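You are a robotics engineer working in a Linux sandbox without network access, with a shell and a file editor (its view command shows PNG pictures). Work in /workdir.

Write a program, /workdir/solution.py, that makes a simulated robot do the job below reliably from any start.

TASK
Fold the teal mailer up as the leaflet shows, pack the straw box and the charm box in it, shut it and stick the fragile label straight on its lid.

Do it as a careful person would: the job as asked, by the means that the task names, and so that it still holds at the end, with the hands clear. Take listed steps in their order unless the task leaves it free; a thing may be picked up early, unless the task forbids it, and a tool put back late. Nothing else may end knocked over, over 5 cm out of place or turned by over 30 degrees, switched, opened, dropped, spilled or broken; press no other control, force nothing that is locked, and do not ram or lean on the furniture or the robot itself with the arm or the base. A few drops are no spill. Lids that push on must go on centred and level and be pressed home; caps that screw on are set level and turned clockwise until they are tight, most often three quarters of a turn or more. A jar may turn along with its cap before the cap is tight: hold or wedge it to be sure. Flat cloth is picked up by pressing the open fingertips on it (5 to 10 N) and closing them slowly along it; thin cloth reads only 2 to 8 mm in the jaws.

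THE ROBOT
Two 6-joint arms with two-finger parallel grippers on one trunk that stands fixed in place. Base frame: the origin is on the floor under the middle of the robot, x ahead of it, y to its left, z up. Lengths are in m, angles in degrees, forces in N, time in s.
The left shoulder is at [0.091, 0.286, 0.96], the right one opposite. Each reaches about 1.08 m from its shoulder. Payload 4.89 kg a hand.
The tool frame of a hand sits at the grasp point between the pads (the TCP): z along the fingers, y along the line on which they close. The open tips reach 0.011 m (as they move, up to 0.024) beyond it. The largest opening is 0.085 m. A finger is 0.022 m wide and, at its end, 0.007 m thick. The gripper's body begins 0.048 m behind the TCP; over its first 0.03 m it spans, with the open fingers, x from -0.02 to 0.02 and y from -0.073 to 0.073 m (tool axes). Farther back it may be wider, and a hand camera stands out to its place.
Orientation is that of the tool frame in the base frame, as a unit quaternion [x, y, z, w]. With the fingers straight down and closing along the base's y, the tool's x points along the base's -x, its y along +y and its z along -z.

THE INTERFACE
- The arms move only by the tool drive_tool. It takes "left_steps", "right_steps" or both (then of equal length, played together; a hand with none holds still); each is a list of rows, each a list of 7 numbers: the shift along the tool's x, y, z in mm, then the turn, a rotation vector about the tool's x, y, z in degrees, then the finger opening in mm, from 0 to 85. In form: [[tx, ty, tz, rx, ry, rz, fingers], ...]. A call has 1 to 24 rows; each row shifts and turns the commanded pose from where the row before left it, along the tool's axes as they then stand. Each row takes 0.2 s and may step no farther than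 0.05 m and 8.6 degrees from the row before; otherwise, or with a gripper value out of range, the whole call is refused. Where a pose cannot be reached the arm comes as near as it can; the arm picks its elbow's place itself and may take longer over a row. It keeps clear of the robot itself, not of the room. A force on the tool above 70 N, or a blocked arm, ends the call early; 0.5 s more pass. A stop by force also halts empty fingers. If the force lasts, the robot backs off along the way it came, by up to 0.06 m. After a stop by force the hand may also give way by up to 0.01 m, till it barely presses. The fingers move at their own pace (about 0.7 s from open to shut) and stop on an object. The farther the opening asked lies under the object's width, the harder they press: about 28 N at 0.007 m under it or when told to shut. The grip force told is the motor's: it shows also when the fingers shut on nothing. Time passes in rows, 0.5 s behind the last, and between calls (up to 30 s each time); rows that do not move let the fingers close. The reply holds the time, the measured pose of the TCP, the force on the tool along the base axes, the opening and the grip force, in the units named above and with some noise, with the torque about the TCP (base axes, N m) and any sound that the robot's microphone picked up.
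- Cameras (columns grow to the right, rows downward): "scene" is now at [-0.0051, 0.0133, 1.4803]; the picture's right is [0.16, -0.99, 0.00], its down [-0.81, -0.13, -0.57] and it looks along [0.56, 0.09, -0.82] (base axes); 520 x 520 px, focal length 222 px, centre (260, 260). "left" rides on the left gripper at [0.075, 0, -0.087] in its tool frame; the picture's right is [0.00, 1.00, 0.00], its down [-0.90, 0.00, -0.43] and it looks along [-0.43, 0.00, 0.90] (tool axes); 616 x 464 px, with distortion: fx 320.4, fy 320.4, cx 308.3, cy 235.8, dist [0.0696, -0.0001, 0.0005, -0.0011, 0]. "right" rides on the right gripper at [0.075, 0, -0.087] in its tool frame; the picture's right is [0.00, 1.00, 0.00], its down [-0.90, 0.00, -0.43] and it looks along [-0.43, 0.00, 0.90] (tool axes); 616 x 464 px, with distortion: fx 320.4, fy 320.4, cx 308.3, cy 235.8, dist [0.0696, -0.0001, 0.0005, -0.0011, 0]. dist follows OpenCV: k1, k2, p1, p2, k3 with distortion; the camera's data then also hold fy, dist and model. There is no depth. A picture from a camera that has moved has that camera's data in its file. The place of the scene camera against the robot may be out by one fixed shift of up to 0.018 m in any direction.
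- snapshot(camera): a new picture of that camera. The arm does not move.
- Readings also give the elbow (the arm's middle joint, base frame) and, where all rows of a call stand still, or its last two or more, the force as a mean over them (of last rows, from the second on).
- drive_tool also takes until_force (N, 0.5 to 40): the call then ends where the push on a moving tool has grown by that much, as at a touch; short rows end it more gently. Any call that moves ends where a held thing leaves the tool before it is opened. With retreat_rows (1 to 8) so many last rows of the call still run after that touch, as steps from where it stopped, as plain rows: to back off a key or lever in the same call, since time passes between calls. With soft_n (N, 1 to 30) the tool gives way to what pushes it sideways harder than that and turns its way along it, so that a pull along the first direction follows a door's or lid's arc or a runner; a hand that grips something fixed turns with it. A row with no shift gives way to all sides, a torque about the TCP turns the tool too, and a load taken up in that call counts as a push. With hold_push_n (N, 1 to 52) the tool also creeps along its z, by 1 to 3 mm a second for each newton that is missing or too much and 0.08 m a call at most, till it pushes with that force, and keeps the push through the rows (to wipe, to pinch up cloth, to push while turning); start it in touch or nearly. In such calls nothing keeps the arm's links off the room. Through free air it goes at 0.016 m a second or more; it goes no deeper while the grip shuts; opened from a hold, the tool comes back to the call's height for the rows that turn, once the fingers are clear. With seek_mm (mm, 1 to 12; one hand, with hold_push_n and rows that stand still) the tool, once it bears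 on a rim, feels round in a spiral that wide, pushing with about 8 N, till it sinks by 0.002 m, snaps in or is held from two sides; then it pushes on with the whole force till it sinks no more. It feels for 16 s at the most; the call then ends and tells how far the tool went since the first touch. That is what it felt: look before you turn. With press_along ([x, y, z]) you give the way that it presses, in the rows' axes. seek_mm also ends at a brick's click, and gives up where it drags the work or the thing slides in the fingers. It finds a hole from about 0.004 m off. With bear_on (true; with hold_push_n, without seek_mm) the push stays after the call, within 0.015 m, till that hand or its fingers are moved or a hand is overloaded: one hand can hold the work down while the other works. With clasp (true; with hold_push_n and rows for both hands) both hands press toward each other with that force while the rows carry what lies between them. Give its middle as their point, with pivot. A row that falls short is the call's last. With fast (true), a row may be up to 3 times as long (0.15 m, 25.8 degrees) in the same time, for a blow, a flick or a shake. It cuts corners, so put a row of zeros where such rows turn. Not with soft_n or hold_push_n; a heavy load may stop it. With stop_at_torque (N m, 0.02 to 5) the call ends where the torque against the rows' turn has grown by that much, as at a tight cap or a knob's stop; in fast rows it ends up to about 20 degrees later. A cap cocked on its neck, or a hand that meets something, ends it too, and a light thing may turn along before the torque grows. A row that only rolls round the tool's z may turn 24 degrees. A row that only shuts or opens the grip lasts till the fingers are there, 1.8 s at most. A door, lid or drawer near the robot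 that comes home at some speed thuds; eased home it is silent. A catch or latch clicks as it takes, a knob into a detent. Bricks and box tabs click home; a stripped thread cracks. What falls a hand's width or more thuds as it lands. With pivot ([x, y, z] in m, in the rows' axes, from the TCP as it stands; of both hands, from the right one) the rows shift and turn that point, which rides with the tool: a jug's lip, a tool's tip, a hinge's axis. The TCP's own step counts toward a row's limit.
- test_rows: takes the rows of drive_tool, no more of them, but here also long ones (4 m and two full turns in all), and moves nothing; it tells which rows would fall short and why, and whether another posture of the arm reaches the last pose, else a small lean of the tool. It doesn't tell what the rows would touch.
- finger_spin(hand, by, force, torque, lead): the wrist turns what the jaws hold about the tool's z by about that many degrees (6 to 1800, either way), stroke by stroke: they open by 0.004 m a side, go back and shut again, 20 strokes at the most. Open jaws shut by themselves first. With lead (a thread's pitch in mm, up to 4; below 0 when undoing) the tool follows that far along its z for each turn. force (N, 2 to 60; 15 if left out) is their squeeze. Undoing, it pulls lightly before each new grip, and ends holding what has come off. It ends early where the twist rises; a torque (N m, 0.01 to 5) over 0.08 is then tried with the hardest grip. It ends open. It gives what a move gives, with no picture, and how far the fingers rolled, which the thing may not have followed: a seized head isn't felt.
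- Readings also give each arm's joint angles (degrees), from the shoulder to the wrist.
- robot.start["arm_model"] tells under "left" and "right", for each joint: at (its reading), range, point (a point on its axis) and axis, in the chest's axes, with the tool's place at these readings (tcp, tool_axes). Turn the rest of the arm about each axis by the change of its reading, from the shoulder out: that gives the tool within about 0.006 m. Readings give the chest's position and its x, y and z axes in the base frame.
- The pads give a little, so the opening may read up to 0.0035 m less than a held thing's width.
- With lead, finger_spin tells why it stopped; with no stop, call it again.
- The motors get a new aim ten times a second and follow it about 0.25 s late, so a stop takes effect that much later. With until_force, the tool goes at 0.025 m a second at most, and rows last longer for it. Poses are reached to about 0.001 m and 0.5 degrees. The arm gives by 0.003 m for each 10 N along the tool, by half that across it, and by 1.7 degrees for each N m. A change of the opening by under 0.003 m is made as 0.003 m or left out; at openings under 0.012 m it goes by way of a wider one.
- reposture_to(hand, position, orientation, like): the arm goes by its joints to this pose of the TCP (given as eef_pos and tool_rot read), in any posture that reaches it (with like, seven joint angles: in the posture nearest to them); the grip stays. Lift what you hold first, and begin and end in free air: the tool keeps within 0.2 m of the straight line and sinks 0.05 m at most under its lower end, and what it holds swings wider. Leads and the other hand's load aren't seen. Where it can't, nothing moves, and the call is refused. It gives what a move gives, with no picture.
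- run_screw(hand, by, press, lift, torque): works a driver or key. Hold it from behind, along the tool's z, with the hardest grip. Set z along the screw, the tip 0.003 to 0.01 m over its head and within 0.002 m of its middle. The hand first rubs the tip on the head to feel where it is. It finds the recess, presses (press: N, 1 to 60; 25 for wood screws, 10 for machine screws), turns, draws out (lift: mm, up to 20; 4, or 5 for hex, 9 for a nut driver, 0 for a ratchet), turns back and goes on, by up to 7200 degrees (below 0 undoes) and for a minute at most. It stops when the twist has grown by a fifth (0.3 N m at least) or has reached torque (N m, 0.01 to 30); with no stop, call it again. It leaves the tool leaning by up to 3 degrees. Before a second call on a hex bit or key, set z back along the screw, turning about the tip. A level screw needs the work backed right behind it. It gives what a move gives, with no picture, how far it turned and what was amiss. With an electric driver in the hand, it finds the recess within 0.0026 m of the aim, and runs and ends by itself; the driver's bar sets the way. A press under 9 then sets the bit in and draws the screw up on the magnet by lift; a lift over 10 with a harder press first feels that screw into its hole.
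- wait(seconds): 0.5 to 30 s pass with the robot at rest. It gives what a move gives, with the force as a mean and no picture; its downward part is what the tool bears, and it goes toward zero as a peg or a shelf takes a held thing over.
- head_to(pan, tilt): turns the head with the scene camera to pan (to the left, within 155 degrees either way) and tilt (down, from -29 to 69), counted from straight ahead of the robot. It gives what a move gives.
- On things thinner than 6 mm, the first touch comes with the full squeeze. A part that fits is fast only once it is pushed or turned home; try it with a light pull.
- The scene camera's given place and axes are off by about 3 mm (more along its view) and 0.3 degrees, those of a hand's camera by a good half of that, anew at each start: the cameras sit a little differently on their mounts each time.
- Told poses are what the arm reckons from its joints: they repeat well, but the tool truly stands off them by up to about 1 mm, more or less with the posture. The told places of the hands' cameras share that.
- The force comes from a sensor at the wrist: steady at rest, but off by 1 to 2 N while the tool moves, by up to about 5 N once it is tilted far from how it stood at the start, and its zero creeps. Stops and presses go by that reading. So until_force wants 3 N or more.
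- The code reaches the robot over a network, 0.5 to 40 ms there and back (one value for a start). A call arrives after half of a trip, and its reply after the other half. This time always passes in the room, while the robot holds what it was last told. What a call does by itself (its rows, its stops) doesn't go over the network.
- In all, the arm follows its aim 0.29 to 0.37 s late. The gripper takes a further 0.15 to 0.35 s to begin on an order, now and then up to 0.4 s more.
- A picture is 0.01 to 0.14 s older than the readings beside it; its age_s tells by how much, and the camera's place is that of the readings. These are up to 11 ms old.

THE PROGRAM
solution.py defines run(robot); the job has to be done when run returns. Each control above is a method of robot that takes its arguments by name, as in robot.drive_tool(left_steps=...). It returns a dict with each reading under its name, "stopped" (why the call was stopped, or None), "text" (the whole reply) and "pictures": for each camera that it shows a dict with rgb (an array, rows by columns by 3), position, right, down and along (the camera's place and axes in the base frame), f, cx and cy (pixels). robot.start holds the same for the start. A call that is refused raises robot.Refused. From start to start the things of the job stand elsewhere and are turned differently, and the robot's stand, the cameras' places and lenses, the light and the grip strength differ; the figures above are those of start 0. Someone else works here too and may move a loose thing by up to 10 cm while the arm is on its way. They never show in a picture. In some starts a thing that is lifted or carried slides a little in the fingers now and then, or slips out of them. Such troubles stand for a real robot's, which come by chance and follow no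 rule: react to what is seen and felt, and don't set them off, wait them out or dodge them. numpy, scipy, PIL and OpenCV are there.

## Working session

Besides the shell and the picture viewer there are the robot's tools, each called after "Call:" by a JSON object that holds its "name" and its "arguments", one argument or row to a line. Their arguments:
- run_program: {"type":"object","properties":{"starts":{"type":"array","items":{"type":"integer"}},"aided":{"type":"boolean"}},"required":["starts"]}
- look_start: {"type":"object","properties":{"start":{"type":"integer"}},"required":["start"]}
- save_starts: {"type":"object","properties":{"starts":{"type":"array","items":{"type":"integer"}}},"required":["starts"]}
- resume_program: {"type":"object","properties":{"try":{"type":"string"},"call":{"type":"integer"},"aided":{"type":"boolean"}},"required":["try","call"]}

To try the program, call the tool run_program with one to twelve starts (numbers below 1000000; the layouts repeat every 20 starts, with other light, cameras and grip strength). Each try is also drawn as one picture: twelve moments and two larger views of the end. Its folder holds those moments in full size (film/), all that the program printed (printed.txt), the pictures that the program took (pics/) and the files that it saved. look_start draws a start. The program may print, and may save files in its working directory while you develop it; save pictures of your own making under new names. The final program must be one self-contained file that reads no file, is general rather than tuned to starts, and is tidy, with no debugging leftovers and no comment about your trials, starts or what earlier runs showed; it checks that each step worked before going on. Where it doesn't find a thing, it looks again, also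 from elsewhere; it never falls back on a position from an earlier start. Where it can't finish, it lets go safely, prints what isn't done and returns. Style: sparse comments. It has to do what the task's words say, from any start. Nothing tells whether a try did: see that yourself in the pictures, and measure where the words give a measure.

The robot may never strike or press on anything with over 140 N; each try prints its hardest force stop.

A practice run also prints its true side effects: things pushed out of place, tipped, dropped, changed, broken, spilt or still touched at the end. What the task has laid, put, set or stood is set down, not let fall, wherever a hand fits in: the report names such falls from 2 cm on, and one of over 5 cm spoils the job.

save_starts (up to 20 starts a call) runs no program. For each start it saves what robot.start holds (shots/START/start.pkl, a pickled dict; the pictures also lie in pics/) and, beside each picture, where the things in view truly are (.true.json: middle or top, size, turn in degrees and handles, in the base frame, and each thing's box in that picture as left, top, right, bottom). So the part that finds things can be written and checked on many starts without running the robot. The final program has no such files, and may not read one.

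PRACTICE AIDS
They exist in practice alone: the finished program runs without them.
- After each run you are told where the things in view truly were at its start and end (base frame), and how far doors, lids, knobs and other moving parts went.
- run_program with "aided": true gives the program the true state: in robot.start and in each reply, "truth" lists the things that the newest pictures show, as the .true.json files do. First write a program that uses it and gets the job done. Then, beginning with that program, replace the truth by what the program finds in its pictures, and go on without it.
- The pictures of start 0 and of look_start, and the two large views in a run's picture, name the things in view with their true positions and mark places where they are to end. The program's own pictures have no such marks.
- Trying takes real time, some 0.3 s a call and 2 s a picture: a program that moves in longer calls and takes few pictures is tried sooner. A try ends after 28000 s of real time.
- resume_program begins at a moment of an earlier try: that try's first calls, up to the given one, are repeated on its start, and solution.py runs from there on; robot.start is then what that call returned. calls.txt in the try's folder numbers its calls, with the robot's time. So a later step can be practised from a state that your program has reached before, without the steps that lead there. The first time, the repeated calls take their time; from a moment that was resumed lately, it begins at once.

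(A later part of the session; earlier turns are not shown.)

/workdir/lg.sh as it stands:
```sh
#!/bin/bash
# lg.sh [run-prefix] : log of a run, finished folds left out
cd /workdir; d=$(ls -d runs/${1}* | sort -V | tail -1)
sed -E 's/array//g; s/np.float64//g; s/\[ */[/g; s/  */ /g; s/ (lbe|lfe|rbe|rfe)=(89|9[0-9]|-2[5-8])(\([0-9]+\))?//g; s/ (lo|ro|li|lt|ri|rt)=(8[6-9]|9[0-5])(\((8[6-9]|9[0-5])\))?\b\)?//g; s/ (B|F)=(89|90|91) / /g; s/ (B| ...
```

```bash
cd /workdir && cat src/c_sight.py; cat tools/arm.py; ls; ls runs 2>/dev/null | tail -8
```

```text
def corners(xs, ys, zs):
    return np.array([(x, y, z) for x in xs for y in ys for z in zs], float)


def hand_parts(opening):
    """Convex pieces of a hand, in tool axes from between the fingertips."""
    parts = [corners((-56, 42), (-45, 45), (-100, -300)), corners((-22, 22), (-40, 40), (-58, -100)),
             corners((40, 102), (-20, 20), (-104, -142))]
    for g in (-1, 1):
        pad = corners((-12, 12), (g * opening / 2, g * (opening / 2 + 9)), (1, -24))
        joint = corners((-15, 15), (g * opening / 2.5, g * (opening * 0.62 + 23)), (-42,))
        parts += [np.r_[pad, joint], np.r_[joint, corners((-16, 16), (0, g * (64 + opening / 7)), (-84, -98))]]
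    return parts


class Camera:
    """What is learnt of a camera: its shift and turn from the told place, and its colour cast."""

    def __init__(self, on_hand):
        self.mount, self.cast, self.greys = np.zeros(6), np.ones(3, np.float32), 2000
        self.slack = [1.5] * 3 + [0.15] * 3 if on_hand else [10] * 3 + [0.3] * 3
        self.noise = 1.3 if on_hand else 3.5

    def balanced(self, rgb):
        top = rgb.max(2)
        grey = rgb[(rgb.min(2) > 0.72 * top) & (top > 60) & (top < 240)]
        if len(grey) > self.greys:
            self.cast, self.greys = np.median(grey / grey.mean(1, keepdims=True), axis=0), len(grey)
        return rgb / self.cast


class View:
    """One picture, undistorted and white-balanced, with the hands masked out."""

    def __init__(self, picture, camera, hands):
        self.camera = camera
        self.told = 1000 * vec(*picture["position"]), np.column_stack([picture[k] for k in ("right", "down", "along")])
        self.focal, self.centre = vec(picture["f"], picture.get("fy", picture["f"])), vec(picture["cx"], picture["cy"])
        lens = np.array([[self.focal[0], 0, self.centre[0]], [0, self.focal[1], self.centre[1]], [0, 0, 1]])
        framed = np.dstack([picture["rgb"], np.full(picture["rgb"].shape[:2], 255)]).astype(np.float32)
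        framed = cv2.undistort(framed, lens, vec(*picture.get("dist", [0] * 5)))
        rgb = camera.balanced(cv2.GaussianBlur(framed[..., :3], (0, 0), 0.7))
        self.rgb, self.hsv = rgb, cv2.cvtColor(rgb / 255, cv2.COLOR_RGB2HSV)
        self.chroma = np.maximum(rgb[..., 1:].min(2) - rgb[..., 0], 0)
        self.teal = ((self.chroma > 0.27 * (rgb[..., 1] + 8)) & (np.abs(self.hsv[..., 0] - 182) < 14)).astype(np.float32)
        blind = (framed[..., 3] < 250).astype(np.uint8)
        for tip, rot, opening in hands:
            for part in hand_parts(opening):
                points = tip + part @ rot.T
                if self.local(points)[:, 2].min() > 5:
                    outline = cv2.convexHull(self.project(points).astype(np.int32))
                    cv2.fillConvexPoly(blind, outline, 1)
        self.clear = 1 - cv2.dilate(blind, np.ones((5, 5), np.uint8)).astype(np.float32)

    def eye(self):
        (place, axes), mount = self.told, self.camera.mount
        return place + axes @ mount[:3], axes @ Rotation.from_rotvec(mount[3:], degrees=True).as_matrix()

    def local(self, points):
        place, axes = self.eye()
        return (points - place) @ axes

    def project(self, points):
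        local = self.local(points)
        return local[..., :2] / np.maximum(local[..., 2:], 1) * self.focal + self.centre

    def rays(self, pixels):
        flat = (pixels - self.centre) / self.focal
        return np.concatenate([flat, np.ones_like(flat[..., :1])], -1) @ self.eye()[1].T

    def onto(self, pixels, height):
        """Where these pixels lie on the level plane at that height."""
        place, rays = self.eye()[0], self.rays(pixels)
        return place + rays * (height - place[2]) / np.minimum(rays[..., 2:], -0.05)

    @staticmethod
    def sample(image, pixels):
        return cv2.remap(image, pixels.astype(np.float32), None, cv2.INTER_LINEAR)

    def plan(self, image, xs, ys, height):
        """The image as seen from straight above, for things at that height; rows follow xs, columns ys."""
        return self.sample(image, self.project(np.dstack(np.meshgrid(xs, ys, [height], indexing="ij"))))

    def scale(self, points):
        return self.focal[0] / np.maximum(self.local(points)[:, 2], 30)

    def nearest_steps(self, points, pixels, normals, reach):
        """Where teal ends along each normal, within `reach` mm: pixels off, whether it does, and pixels searched."""
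        spans = np.minimum(np.hypot(2, reach * self.scale(points)), 40)
        offsets = np.arange(-int(spans.max()) - 3, int(spans.max()) + 4)
        line = pixels[:, None] + offsets[:, None] * normals[:, None]
        chroma, teal, clear = (self.sample(image, line) for image in (self.chroma, self.teal, self.clear))
        slope = (chroma[:, :-4] + chroma[:, 1:-3] - chroma[:, 3:-1] - chroma[:, 4:]) / 2
        strength = (slope / np.maximum(chroma[:, :-4], 12) * teal[:, :-4] * clear[:, 4:])[:, 1:-1]
        away = np.abs(offsets[3:-3]) / spans[:, None]
        rows, best = np.arange(len(pixels)), np.argmax(strength * (1 - 0.4 * away) - 9 * (away > 1), 1)
        before, at, after = (slope[rows, best + k] for k in range(3))
        fine = np.clip((before - after) / np.minimum(2 * (before + after - 2 * at), -1e-3), -1, 1)
        return offsets[3:-3][best] + fine, strength[rows, best] > 0.3, spans


def card_model():
    """For each panel its bounding planes with their colours, and points along its rim with the way out."""
    solids, rim = [], []
    for index, (name, (parent, crease, out, outline)) in enumerate(PANELS.items()):
        creases = [(c, o) for n, (p, c, o, _) in PANELS.items() if p and name in (n, p)]
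        points = np.array([vec(*p, 0) for p in outline])
        planes = [(*Z, CARD / 2, True), (*-Z, CARD / 2, True)]
        for a, b in zip(points, np.roll(points, -1, 0)):
            normal = np.cross(unit(b - a), Z)
            normal *= np.sign(normal @ (a - points.mean(0)))
            planes.append((*normal, normal @ a, any(abs((a - vec(*c, 0)) @ o) + abs((b - a) @ o) < 0.1 for c, o in creases)))
            count = int(np.linalg.norm(b - a) / 7)
            rim += [(index, *(a + (b - a) * (k + 0.5) / count), *unit(b - a), *normal) for k in range(count)]
        solids.append(np.array(planes, float))
    rim = np.array(rim)
    return solids, rim[:, 0].astype(int), rim[:, 1:4], rim[:, 4:7], rim[:, 7:]


SOLIDS, RIM_PANEL, RIM_POINT, RIM_ALONG, RIM_OUT = card_model()
NAMES = list(PANELS)


def lineage(name):
    return [name, *lineage(PANELS[name][0])] if name else []


CARRIES = np.array([[joint in lineage(name) for joint in NAMES] for name in NAMES])


class Card:
    """The mailer as it stands: the frame of its floor and the angle of each fold."""

    def __init__(self, frame, angles):
        self.frame, self.angles = frame, dict(angles)
        placed = spread(angles)
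        self.rots = np.array([frame.axes @ placed[name][0] for name in NAMES])
        self.shifts = np.array([frame.world(placed[name][1]) for name in NAMES])

    def outlines(self):
        return [np.array([(*p, 0) for p in PANELS[name][3]]) @ rot.T + shift
                for name, rot, shift in zip(NAMES, self.rots, self.shifts)]

    def cast(self, eye, rays):
        """Depth at which each ray meets the card, and whether it meets teal there rather than a cut edge."""
        depth, teal = np.full(len(rays), np.inf), np.zeros(len(rays), bool)
        for planes, rot, shift in zip(SOLIDS, self.rots, self.shifts):
            normals = planes[:, :3] @ rot.T
            slopes = rays @ normals.T + 1e-12
            meets = (planes[:, 3] - normals @ (eye - shift)) / slopes
            entries = np.where(slopes < 0, meets, -np.inf)
            entry = entries.max(1)
            hit = (entry < np.where(slopes > 0, meets, np.inf).min(1)) & (entry < depth) & (entry > 0)
            depth[hit], teal[hit] = entry[hit], planes[entries[hit].argmax(1), 4]
        return depth, teal

    def edges(self, view):
        """Rim points at which the view should show teal ending: panel, point, pixel, and the way out in the picture."""
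        panels, eye, rots = RIM_PANEL, view.eye()[0], self.rots[RIM_PANEL]
        points, along, out = (np.einsum("nij,nj->ni", rots, v) for v in (RIM_POINT, RIM_ALONG, RIM_OUT))
        points = points + self.shifts[panels]
        points += CARD / 2 * rots[:, :, 2] * np.sign(np.sum((eye - points) * rots[:, :, 2], 1, keepdims=True))
        pixels = view.project(points)
        normals = (view.project(points + along) - pixels) @ [[0, 1], [-1, 0]]
        normals *= np.sign(np.sum(normals * (view.project(points + out) - pixels), 1, keepdims=True))
        normals /= np.linalg.norm(normals, axis=1, keepdims=True) + 1e-9
        clear = view.sample(view.clear, pixels[None])[0] > 0.99
        panels, points, pixels, normals = (v[clear] for v in (panels, points, pixels, normals))
        depth, teal = self.cast(eye, view.rays(np.r_[pixels - 2 * normals, pixels + 1.5 * normals]))
        nearer = view.local(points)[:, 2] - depth.reshape(2, -1)
        inside, outside = teal.reshape(2, -1)
        keep = inside & ~outside & (nearer.max(0, initial=-np.inf) < 8 + 0.03 * view.local(points)[:, 2])
        return panels[keep], points[keep], pixels[keep], normals[keep]

    def support(self, views):
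        """For each rim point that should show, whether it does."""
        shown = [np.zeros(0, bool)]
        for view in views:
            _, points, pixels, normals = self.edges(view)
            if len(pixels):
                shown.append(view.nearest_steps(points, pixels, normals, 2)[1])
        return np.concatenate(shown)

    def scanned(self, views, joint, low, high):
        """The same card with that fold at the angle which the views bear out best."""
        cards = [self] + [Card(self.frame, {**self.angles, joint: angle}) for angle in np.arange(low, high + 1, 3.5)]
        scores = [np.sum(card.support(views) - 0.5) + (card is self) for card in cards]
        return cards[int(np.argmax(scores))]

    def equations(self, view, reach, cameras):
        """How far each rim point is off, how that changes with frame, folds and mounts, and how far was searched.

        All are in units of the point's noise."""
        panels, points, pixels, normals = self.edges(view)
        if not len(pixels):
            return np.zeros((0, 6 + len(NAMES) + 6 * len(cameras)))
        misses, found, spans = view.nearest_steps(points, pixels, normals, reach)
        pull = np.stack([np.sum((view.project(points + step) - pixels) * normals, 1) for step in np.eye(3)], 1)

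        def twist(pivot):
            return np.radians(np.cross(points - pivot, pull))

        columns = [*pull.T, twist(self.frame.origin)[:, 2]]
        for index, (_, crease, out, _) in enumerate(PANELS.values()):
            rot = self.rots[index]
            columns.append(CARRIES[panels, index] * (twist(rot @ vec(*crease, 0) + self.shifts[index]) @ rot @ np.cross(out, Z)))
        eye, axes = view.eye()
        for camera in cameras:
            columns += list(-np.c_[pull @ axes, twist(eye) @ axes].T * (camera is view.camera))
        noise = np.hypot(view.camera.noise, view.scale(points))
        return (np.array([*columns, misses, spans]) / noise).T[found]

    def fitted(self, views, slack, reaches=(14, 9, 5, 3, 2), cameras=()):
        """The card that fits the views best; `slack` tells how far each value may be off. Sets `cameras` right too."""
        mounts, values = [camera.mount for camera in cameras], ["x", "y", "z", "yaw", *NAMES]
        slack = {"x": 20, "y": 20, "yaw": 10, **slack}
        prior = 1 / np.concatenate([[slack.get(n, 0.01) for n in values], *(c.slack for c in cameras)]) ** 2
        card, moved = self, np.concatenate([np.zeros(4 + len(NAMES)), *mounts])
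        for reach in reaches:
            table = np.vstack([card.equations(view, reach, cameras) for view in views])
            slopes, misses, spans = table[:, :-2], table[:, -2], table[:, -1]
            change = np.zeros(len(prior))
            for part in np.geomspace(1, 0.35, 5):
                weights = 0.6 / (1 + ((misses - slopes @ change) / (part * spans)) ** 2) ** 2
                normal = slopes.T * weights @ slopes + np.diag(prior)
                change = np.linalg.solve(normal, slopes.T * weights @ misses - prior * moved)
            moved += change
            for mount, value in zip(mounts, moved[4 + len(NAMES):].reshape(-1, 6)):
                mount[:] = value
            card = Card(Frame(self.frame.origin + moved[:3], self.frame.yaw + moved[3]),
                        {n: self.angles.get(n, 0) + d for n, d in zip(NAMES[1:], moved[5:]) if n in self.angles or n in slack})
        return card

    def searched(self, view, yaws):
        """The same card at the place and turn on the table at which its outline covers the teal best."""
        height, cell = self.frame.origin[2], 5
        xs, ys, reach = np.arange(0, 1500, cell), np.arange(-950, 950, cell), 450 // cell
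        teal = view.plan(np.where(view.clear, view.teal, 0.3).astype(np.float32), xs, ys, height)
        best = -np.inf, None
        for yaw in yaws:
            shape = np.zeros((2 * reach + 1,) * 2, np.float32)
            for outline in Card(Frame(self.frame.origin, yaw), self.angles).outlines():
                cells = (view.onto(view.project(outline), height) - self.frame.origin)[:, 1::-1] / cell + reach
                cv2.fillConvexPoly(shape, np.round(cells).astype(np.int32), 1)
            scores = cv2.filter2D(teal - 0.4, -1, 2 * shape - cv2.dilate(shape, np.ones((9, 9))))
            row, column = np.unravel_index(scores.argmax(), scores.shape)
            best = max(best, (scores.max(), (xs[row], ys[column], yaw)), key=lambda b: b[0])
        x, y, yaw = best[1]
        return Card(Frame((x, y, height), yaw), self.angles)


def greens(view):
    r, g, b = cv2.split(cv2.GaussianBlur(view.rgb, (0, 0), 0.6))
    return [np.minimum(g - b, g - r) / (g + 10) > level for level in (0.1, 0.15, 0.21)]


def purples(view):
    r, g, b = cv2.split(cv2.GaussianBlur(view.rgb, (0, 0), 0.6))
    return [np.minimum(b - g, 2 * r - 1.6 * g) / (b + 10) > level for level in (0.12, 0.2, 0.28)]


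def oranges(view):
    hue, saturation, value = cv2.split(view.hsv)
    red, yellow = np.abs(wrap(hue - 28)) < 42, np.abs(hue - 56) < 10
    return [(red & (saturation > level) | yellow & (saturation > 0.4)) & (value > least) for level, least in ((0.66, 0.38), (0.72, 0.2))]


THINGS = {"straw box": (greens, (150, 45, 18)), "charm box": (purples, (70, 50, 20)), "label": (oranges, (90, 90, 0))}
FEEDER_TOP = 75
FEEDER = corners((-60, 60), (-21, 97), (0,))


def block(size):
    return corners((-size[0] / 2, size[0] / 2), (-size[1] / 2, size[1] / 2), (0, size[2]))


def patches(masks):
    for mask in masks:
        mask = cv2.morphologyEx(mask.astype(np.uint8), cv2.MORPH_OPEN, np.ones((3, 3)))
        numbers, _ = ndimage.label(cv2.dilate(mask, np.ones((5, 5))))
        for number in np.flatnonzero(np.bincount(numbers[mask > 0]) > 40):
            yield np.argwhere((numbers == number) & (mask > 0))[:, ::-1]


def locate(view, name, foot):
    """The frame of a thing that lies flat with its foot at that height, or None if the view does not show it whole."""
    colours, size = THINGS[name]
    ways = np.array([(cos(a), sin(a)) for a in range(0, 360, 6)])
    best = 1, None
    for pixels in patches(colours(view)):
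        points = view.onto(pixels, foot + size[2])
        centre, (across, along), angle = cv2.minAreaRect(points[:, :2].astype(np.float32))
        if not 0.6 < max(across, along) / size[0] < 1.6 or view.sample(view.clear, pixels[None, :30000]).mean() < 0.8:
            continue
        extents = (pixels @ ways.T).max(0) + 0.4

        def misses(pose):
            return (view.project(Frame((*pose[:2], foot), pose[2]).world(block(size))) @ ways.T).max(0) - extents

        fit = least_squares(misses, (*centre, angle + 90 * (along > across)), loss="soft_l1")
        frame = Frame((*fit.x[:2], foot), wrap(fit.x[2] + 90, 90 if size[0] == size[1] else 180) - 90)
        outline = cv2.convexHull(view.project(frame.world(block(size))).astype(np.float32))
        area = cv2.contourArea(outline)
        error = np.abs(fit.fun).mean() / (1.2 + np.sqrt(area) / 50)
        if error < best[0] and len(pixels) > 0.4 * area:
            best = error, frame
    return best[1]


def table_edge(view, frame):
    """How far ahead of the robot the table begins: the first long, straight step in brightness before the mailer."""
    xs, ys = frame.origin[0] - np.arange(0.0, 400), frame.origin[1] + np.arange(-450, 451, 10)
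    height = frame.origin[2]
    light = np.log(view.plan(view.rgb.sum(2), xs, ys, height) + 30)
    bare = view.plan(view.clear * (1 - cv2.dilate(view.teal, np.ones((5, 5)))), xs, ys, height) > 0.99
    slopes = np.ma.array(ndimage.gaussian_filter1d(light, 2, 0, order=1), mask=~bare)
    strength = np.abs(np.ma.median(slopes, 1).filled(0)) * (bare.sum(1) > 12)
    peaks = np.flatnonzero((strength == ndimage.maximum_filter1d(strength, 11)) & (strength > 0.25 * strength.max()))
    return xs[peaks[0]] if len(peaks) else None
"""offline arm model: joints(hand,pos,rot) -> points; gap(...)"""
import numpy as np
def points(hand,p,R):
    g=1 if hand=='left' else -1
    M=np.diag([1,g,1.]); p=M@p; a=M@R[:,2]; x=M@R[:,0]
    w=p-a*242; b=np.array([60,420,960.]); d=w-b; r=np.hypot(d[0],d[1])
    if r<134: return None
    t=np.arctan2(d[1],d[0])+np.arcsin(133/r)
    u=np.array([np.cos(t),np.sin(t),0]); n=np.array([-np.sin(t),np.cos(t),0])
    k=np.cross(n,a); s=np.linalg.norm(k); k/=s
    if k@u<0 and a[2]<0: k=-k
    w2=w-k*100; w1=w2+n*127; q=w1+n*6-b; D=np.hypot(q@u,q[2])
    if D>815: return None
    al=np.arctan2(q[2],q@u)+np.arccos((425**2+D*D-392**2)/(2*425*D))
    e=b+425*(u*np.cos(al)+np.array([0,0,np.sin(al)]))
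    P=dict(b=b,s=b-n*138,e0=e-n*138,e=e-n*6,w1=w1,w2=w2,w=w,fl=w+a*100,gr=p-a*48,cam=p-a*87+x*75,tip=p+a*15)
    P={k_:M@v for k_,v in P.items()}; P['D']=D; P['sing']=np.degrees(np.arcsin(s))
    return P
CAPS=[('b','s',75),('s','e0',58),('e0','e',60),('e','w1',45),('w1','w2',50),('w2','w',55),('w','fl',48),('fl','gr',45),('cam','cam',25),('gr','tip',15)]
def seg(a,b,c,d):
    t=np.linspace(0,1,15)[:,None]; return np.linalg.norm((a+(b-a)*t)[:,None]-(c+(d-c)*t)[None],axis=2).min()
def gap(A,B):
    return min((seg(A[a],A[b],B[c],B[d])-r-s,a+b,c+d) for a,b,r in CAPS for c,d,s in CAPS)
def selfgap(A):
    return min((seg(A[a],A[b],A[c],A[d])-r-s,a+b,c+d) for a,b,r in CAPS[:2] for c,d,s in CAPS[4:])
__pycache__
b.sh
build.sh
dev
last.sh
lg.sh
pics
rs.sh
runs
shots
solution.py
src
start0
tools
v.sh
view
057_start10
058_start10
059_start10
060_start10
061_start10
062_start11
062_start17
062_start6
```

```bash
cd /workdir; ./lg.sh 062_start6 | tail -42
```

```text
#150 roll_side:1069 | l[-104 -5 42][-1 0 8] w84 r[44 -68 36][3 0 8] w3 | [1 -1 1] B=85 li=111 lo=49 lt=8
#151 roll_side:1070 | l[-105 -5 41][-2 -2 8] w86 r[44 -68 36][2 -1 9] w3 | [1 -1 1] B=86 li=112 lo=47 lt=8
#152 roll_side:1073 | l[-105 -5 42][-1 -1 7] w84 r[43 -68 36][0 0 6] w3 | [1 -1 1] B=86 li=112 lo=47 lt=8
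 >> 153 stopped in row 5 (left hand): the held thing left the tool; the commanded pose is now the measured one
 >> 154 stopped in row 1 (left hand): the held thing left the tool; the commanded pose is now the measured one
 >> 155 stopped in row 1 (left hand): the held thing left the tool; the commanded pose is now the measured one
 >> 156 stopped in row 1 (left hand): the held thing left the tool; the commanded pose is now the measured one
#157 seat_side:1079 | l[-109 29 34][-14 -3 25] w43 r[47 -67 35][11 -1 6] w3 | [5 -1 2] -1 t0 B=86 li=114 lo=41 lt=9
#157 seat_side:1079 | l[-109 29 34][-14 -3 25] w43 r[47 -67 35][11 -1 6] w3 | [5 -1 2] -1 t0 B=86 li=114 lo=41 lt=9
#157 seat_side:1079 | l[-109 29 34][-14 -3 25] w43 r[47 -67 35][11 -1 6] w3 | [5 -1 2] -1 t0 B=86 li=114 lo=41 lt=9
#157 seat_side:1079 | l[-109 29 34][-14 -3 25] w43 r[47 -67 35][11 -1 6] w3 | [5 -1 2] -1 t0 B=86 li=114 lo=41 lt=9
#157 seat_side:1079 | l[-109 29 34][-14 -3 25] w43 r[47 -67 35][11 -1 6] w3 | [5 -1 2] -1 t0 B=86 li=114 lo=41 lt=9
 >> 158 stopped in row 3 (left hand): the held thing left the tool; the commanded pose is now the measured one
 >> 159 stopped in row 3 (left hand): the held thing left the tool; the commanded pose is now the measured one
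#160 seat_side:1081 | l[-105 31 10][-7 8 17] w40 r[46 -66 35][7 -2 5] w3 | [5 0 1] -1 t0 B=92 li=148 lo=15 lt=8
#160 seat_side:1081 | l[-105 31 10][-7 8 17] w40 r[46 -66 35][7 -2 5] w3 | [5 0 1] -1 t0 B=92 li=148 lo=15 lt=8
#160 seat_side:1081 | l[-105 31 10][-7 8 17] w40 r[46 -66 35][7 -2 5] w3 | [5 0 1] -1 t0 B=92 li=148 lo=15 lt=8
#161 seat_side:1082 | l[-105 31 9][-7 7 17] w40 r[46 -66 35][6 -3 6] w3 | [5 0 1] -1 t0 B=92 li=148 lo=15 lt=8
#162 seat_side:1083 | l[-105 31 9][-7 6 17] w40 r[46 -67 35][6 -3 6] w3 | [5 -1 1] -1 t0 B=92 li=148 lo=15 lt=8
#163 seat_side:1081 | l[-104 29 9][-7 -2 27] w40 r[46 -67 35][2 -2 5] w3 | [3 0 1] B=92 li=149 lo=13 lt=6
#164 seat_side:1082 | l[-104 29 9][-5 -1 26] w41 r[46 -67 35][1 -2 4] w3 | [3 0 1] B=92 li=149 lo=13 lt=6
#165 seat_side:1083 | l[-105 30 10][-5 2 -2] w39 r[46 -67 35][4 -3 8] w3 | [3 0 1] li=149 lo=13 lt=6
#166 seat_side:1081 | l[-103 29 9][-5 -2 32] w41 r[46 -67 35][2 -2 5] w3 | [3 -1 1] B=92 li=150 lo=12 lt=6
#167 seat_side:1082 | l[-103 29 9][-3 -1 31] w41 r[46 -67 35][2 -1 4] w3 | [3 -1 1] B=92 li=150 lo=12 lt=6
#168 seat_side:1083 | l[-105 29 10][-5 2 -1] w39 r[46 -67 35][3 -3 6] w3 | [4 0 2] li=149 lo=12 lt=6
#169 seat_side:1081 | l[-103 29 9][-4 -1 36] w41 r[46 -67 35][3 -2 6] w3 | [3 -1 1] B=92 li=149 lo=11 lt=6
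#170 seat_side:1082 | l[-103 29 9][-3 -1 35] w41 r[46 -67 35][2 -2 6] w3 | [3 -1 1] B=92 li=150 lo=11 lt=6
#171 seat_side:1083 | l[-104 29 10][-5 1 0] w39 r[46 -67 35][2 -2 5] w3 | [4 0 2] li=149 lo=10 lt=6
#172 seat_side:1081 | l[-102 29 9][-3 -2 35] w41 r[46 -67 35][4 -2 5] w3 | [4 0 1] B=92 li=149 lo=12 lt=6
#173 seat_side:1082 | l[-102 29 9][-3 -2 35] w42 r[45 -67 35][1 -1 3] w3 | [4 0 1] B=92 li=149 lo=11 lt=6
#174 seat_side:1083 | l[-104 30 10][-5 2 -2] w39 r[45 -67 35][5 -3 7] w3 | [4 0 2] li=149 lo=11 lt=6
 >> 175 stopped in row 6 (left hand): the held thing left the tool; the commanded pose is now the measured one
#176 seat_side:1086 | l[-206 -56 199][-1 0 0] w0 r[45 -65 36][0 1 7] w3 | [2 1 6] -0 t2 B=82 ro=2
#176 seat_side:1086 | l[-206 -56 199][-1 0 0] w0 r[45 -65 36][0 1 7] w3 | [2 1 6] -0 t2 B=82 ro=2
#176 TROUBLE Failed('the left side is not locked (its tabs did not click)') ['fold_sides']
#177 withdraw:680 | l[-222 -60 247][-1 0 0] w0 r[45 -65 36][0 1 7] w3 | [2 1 6] -0 t2 B=82 lo=21 ro=2
#178 withdraw:681 | l[-222 -60 247][-1 -1 0] w0 r[45 -65 36][0 1 7] w3 | [2 1 6] -0 t2 B=82 lo=21 ro=2
#179 withdraw:675 | l[-222 -60 247][-1 0 0] w0 r[45 -67 158][0 0 1] w36 | [2 0 1] B=82
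#180 withdraw:681 | l[-222 -60 247][-1 -1 0] w0 r[46 -66 200][0 -1 1] w36 | [2 0 1] B=82
#181 withdraw:683 | l[-205 -55 200][-1 0 1] w0 r[46 -66 200][0 -1 1] w36 | [2 0 1] lo=22
#182 withdraw:683 | l[-205 -54 200][-1 0 1] w0 r[205 -55 199][0 -1 1] w0 | [2 0 1] lo=22
mounts [([0.8, 8.2, 2.1, -0.1, 0. , -0. ]), ([0.9, 0.7, -0.4, -0.1, -0.1, -0.1]), ([-0.3, -0.3, -0.2, 0.1, 0.1, 0. ])]
```

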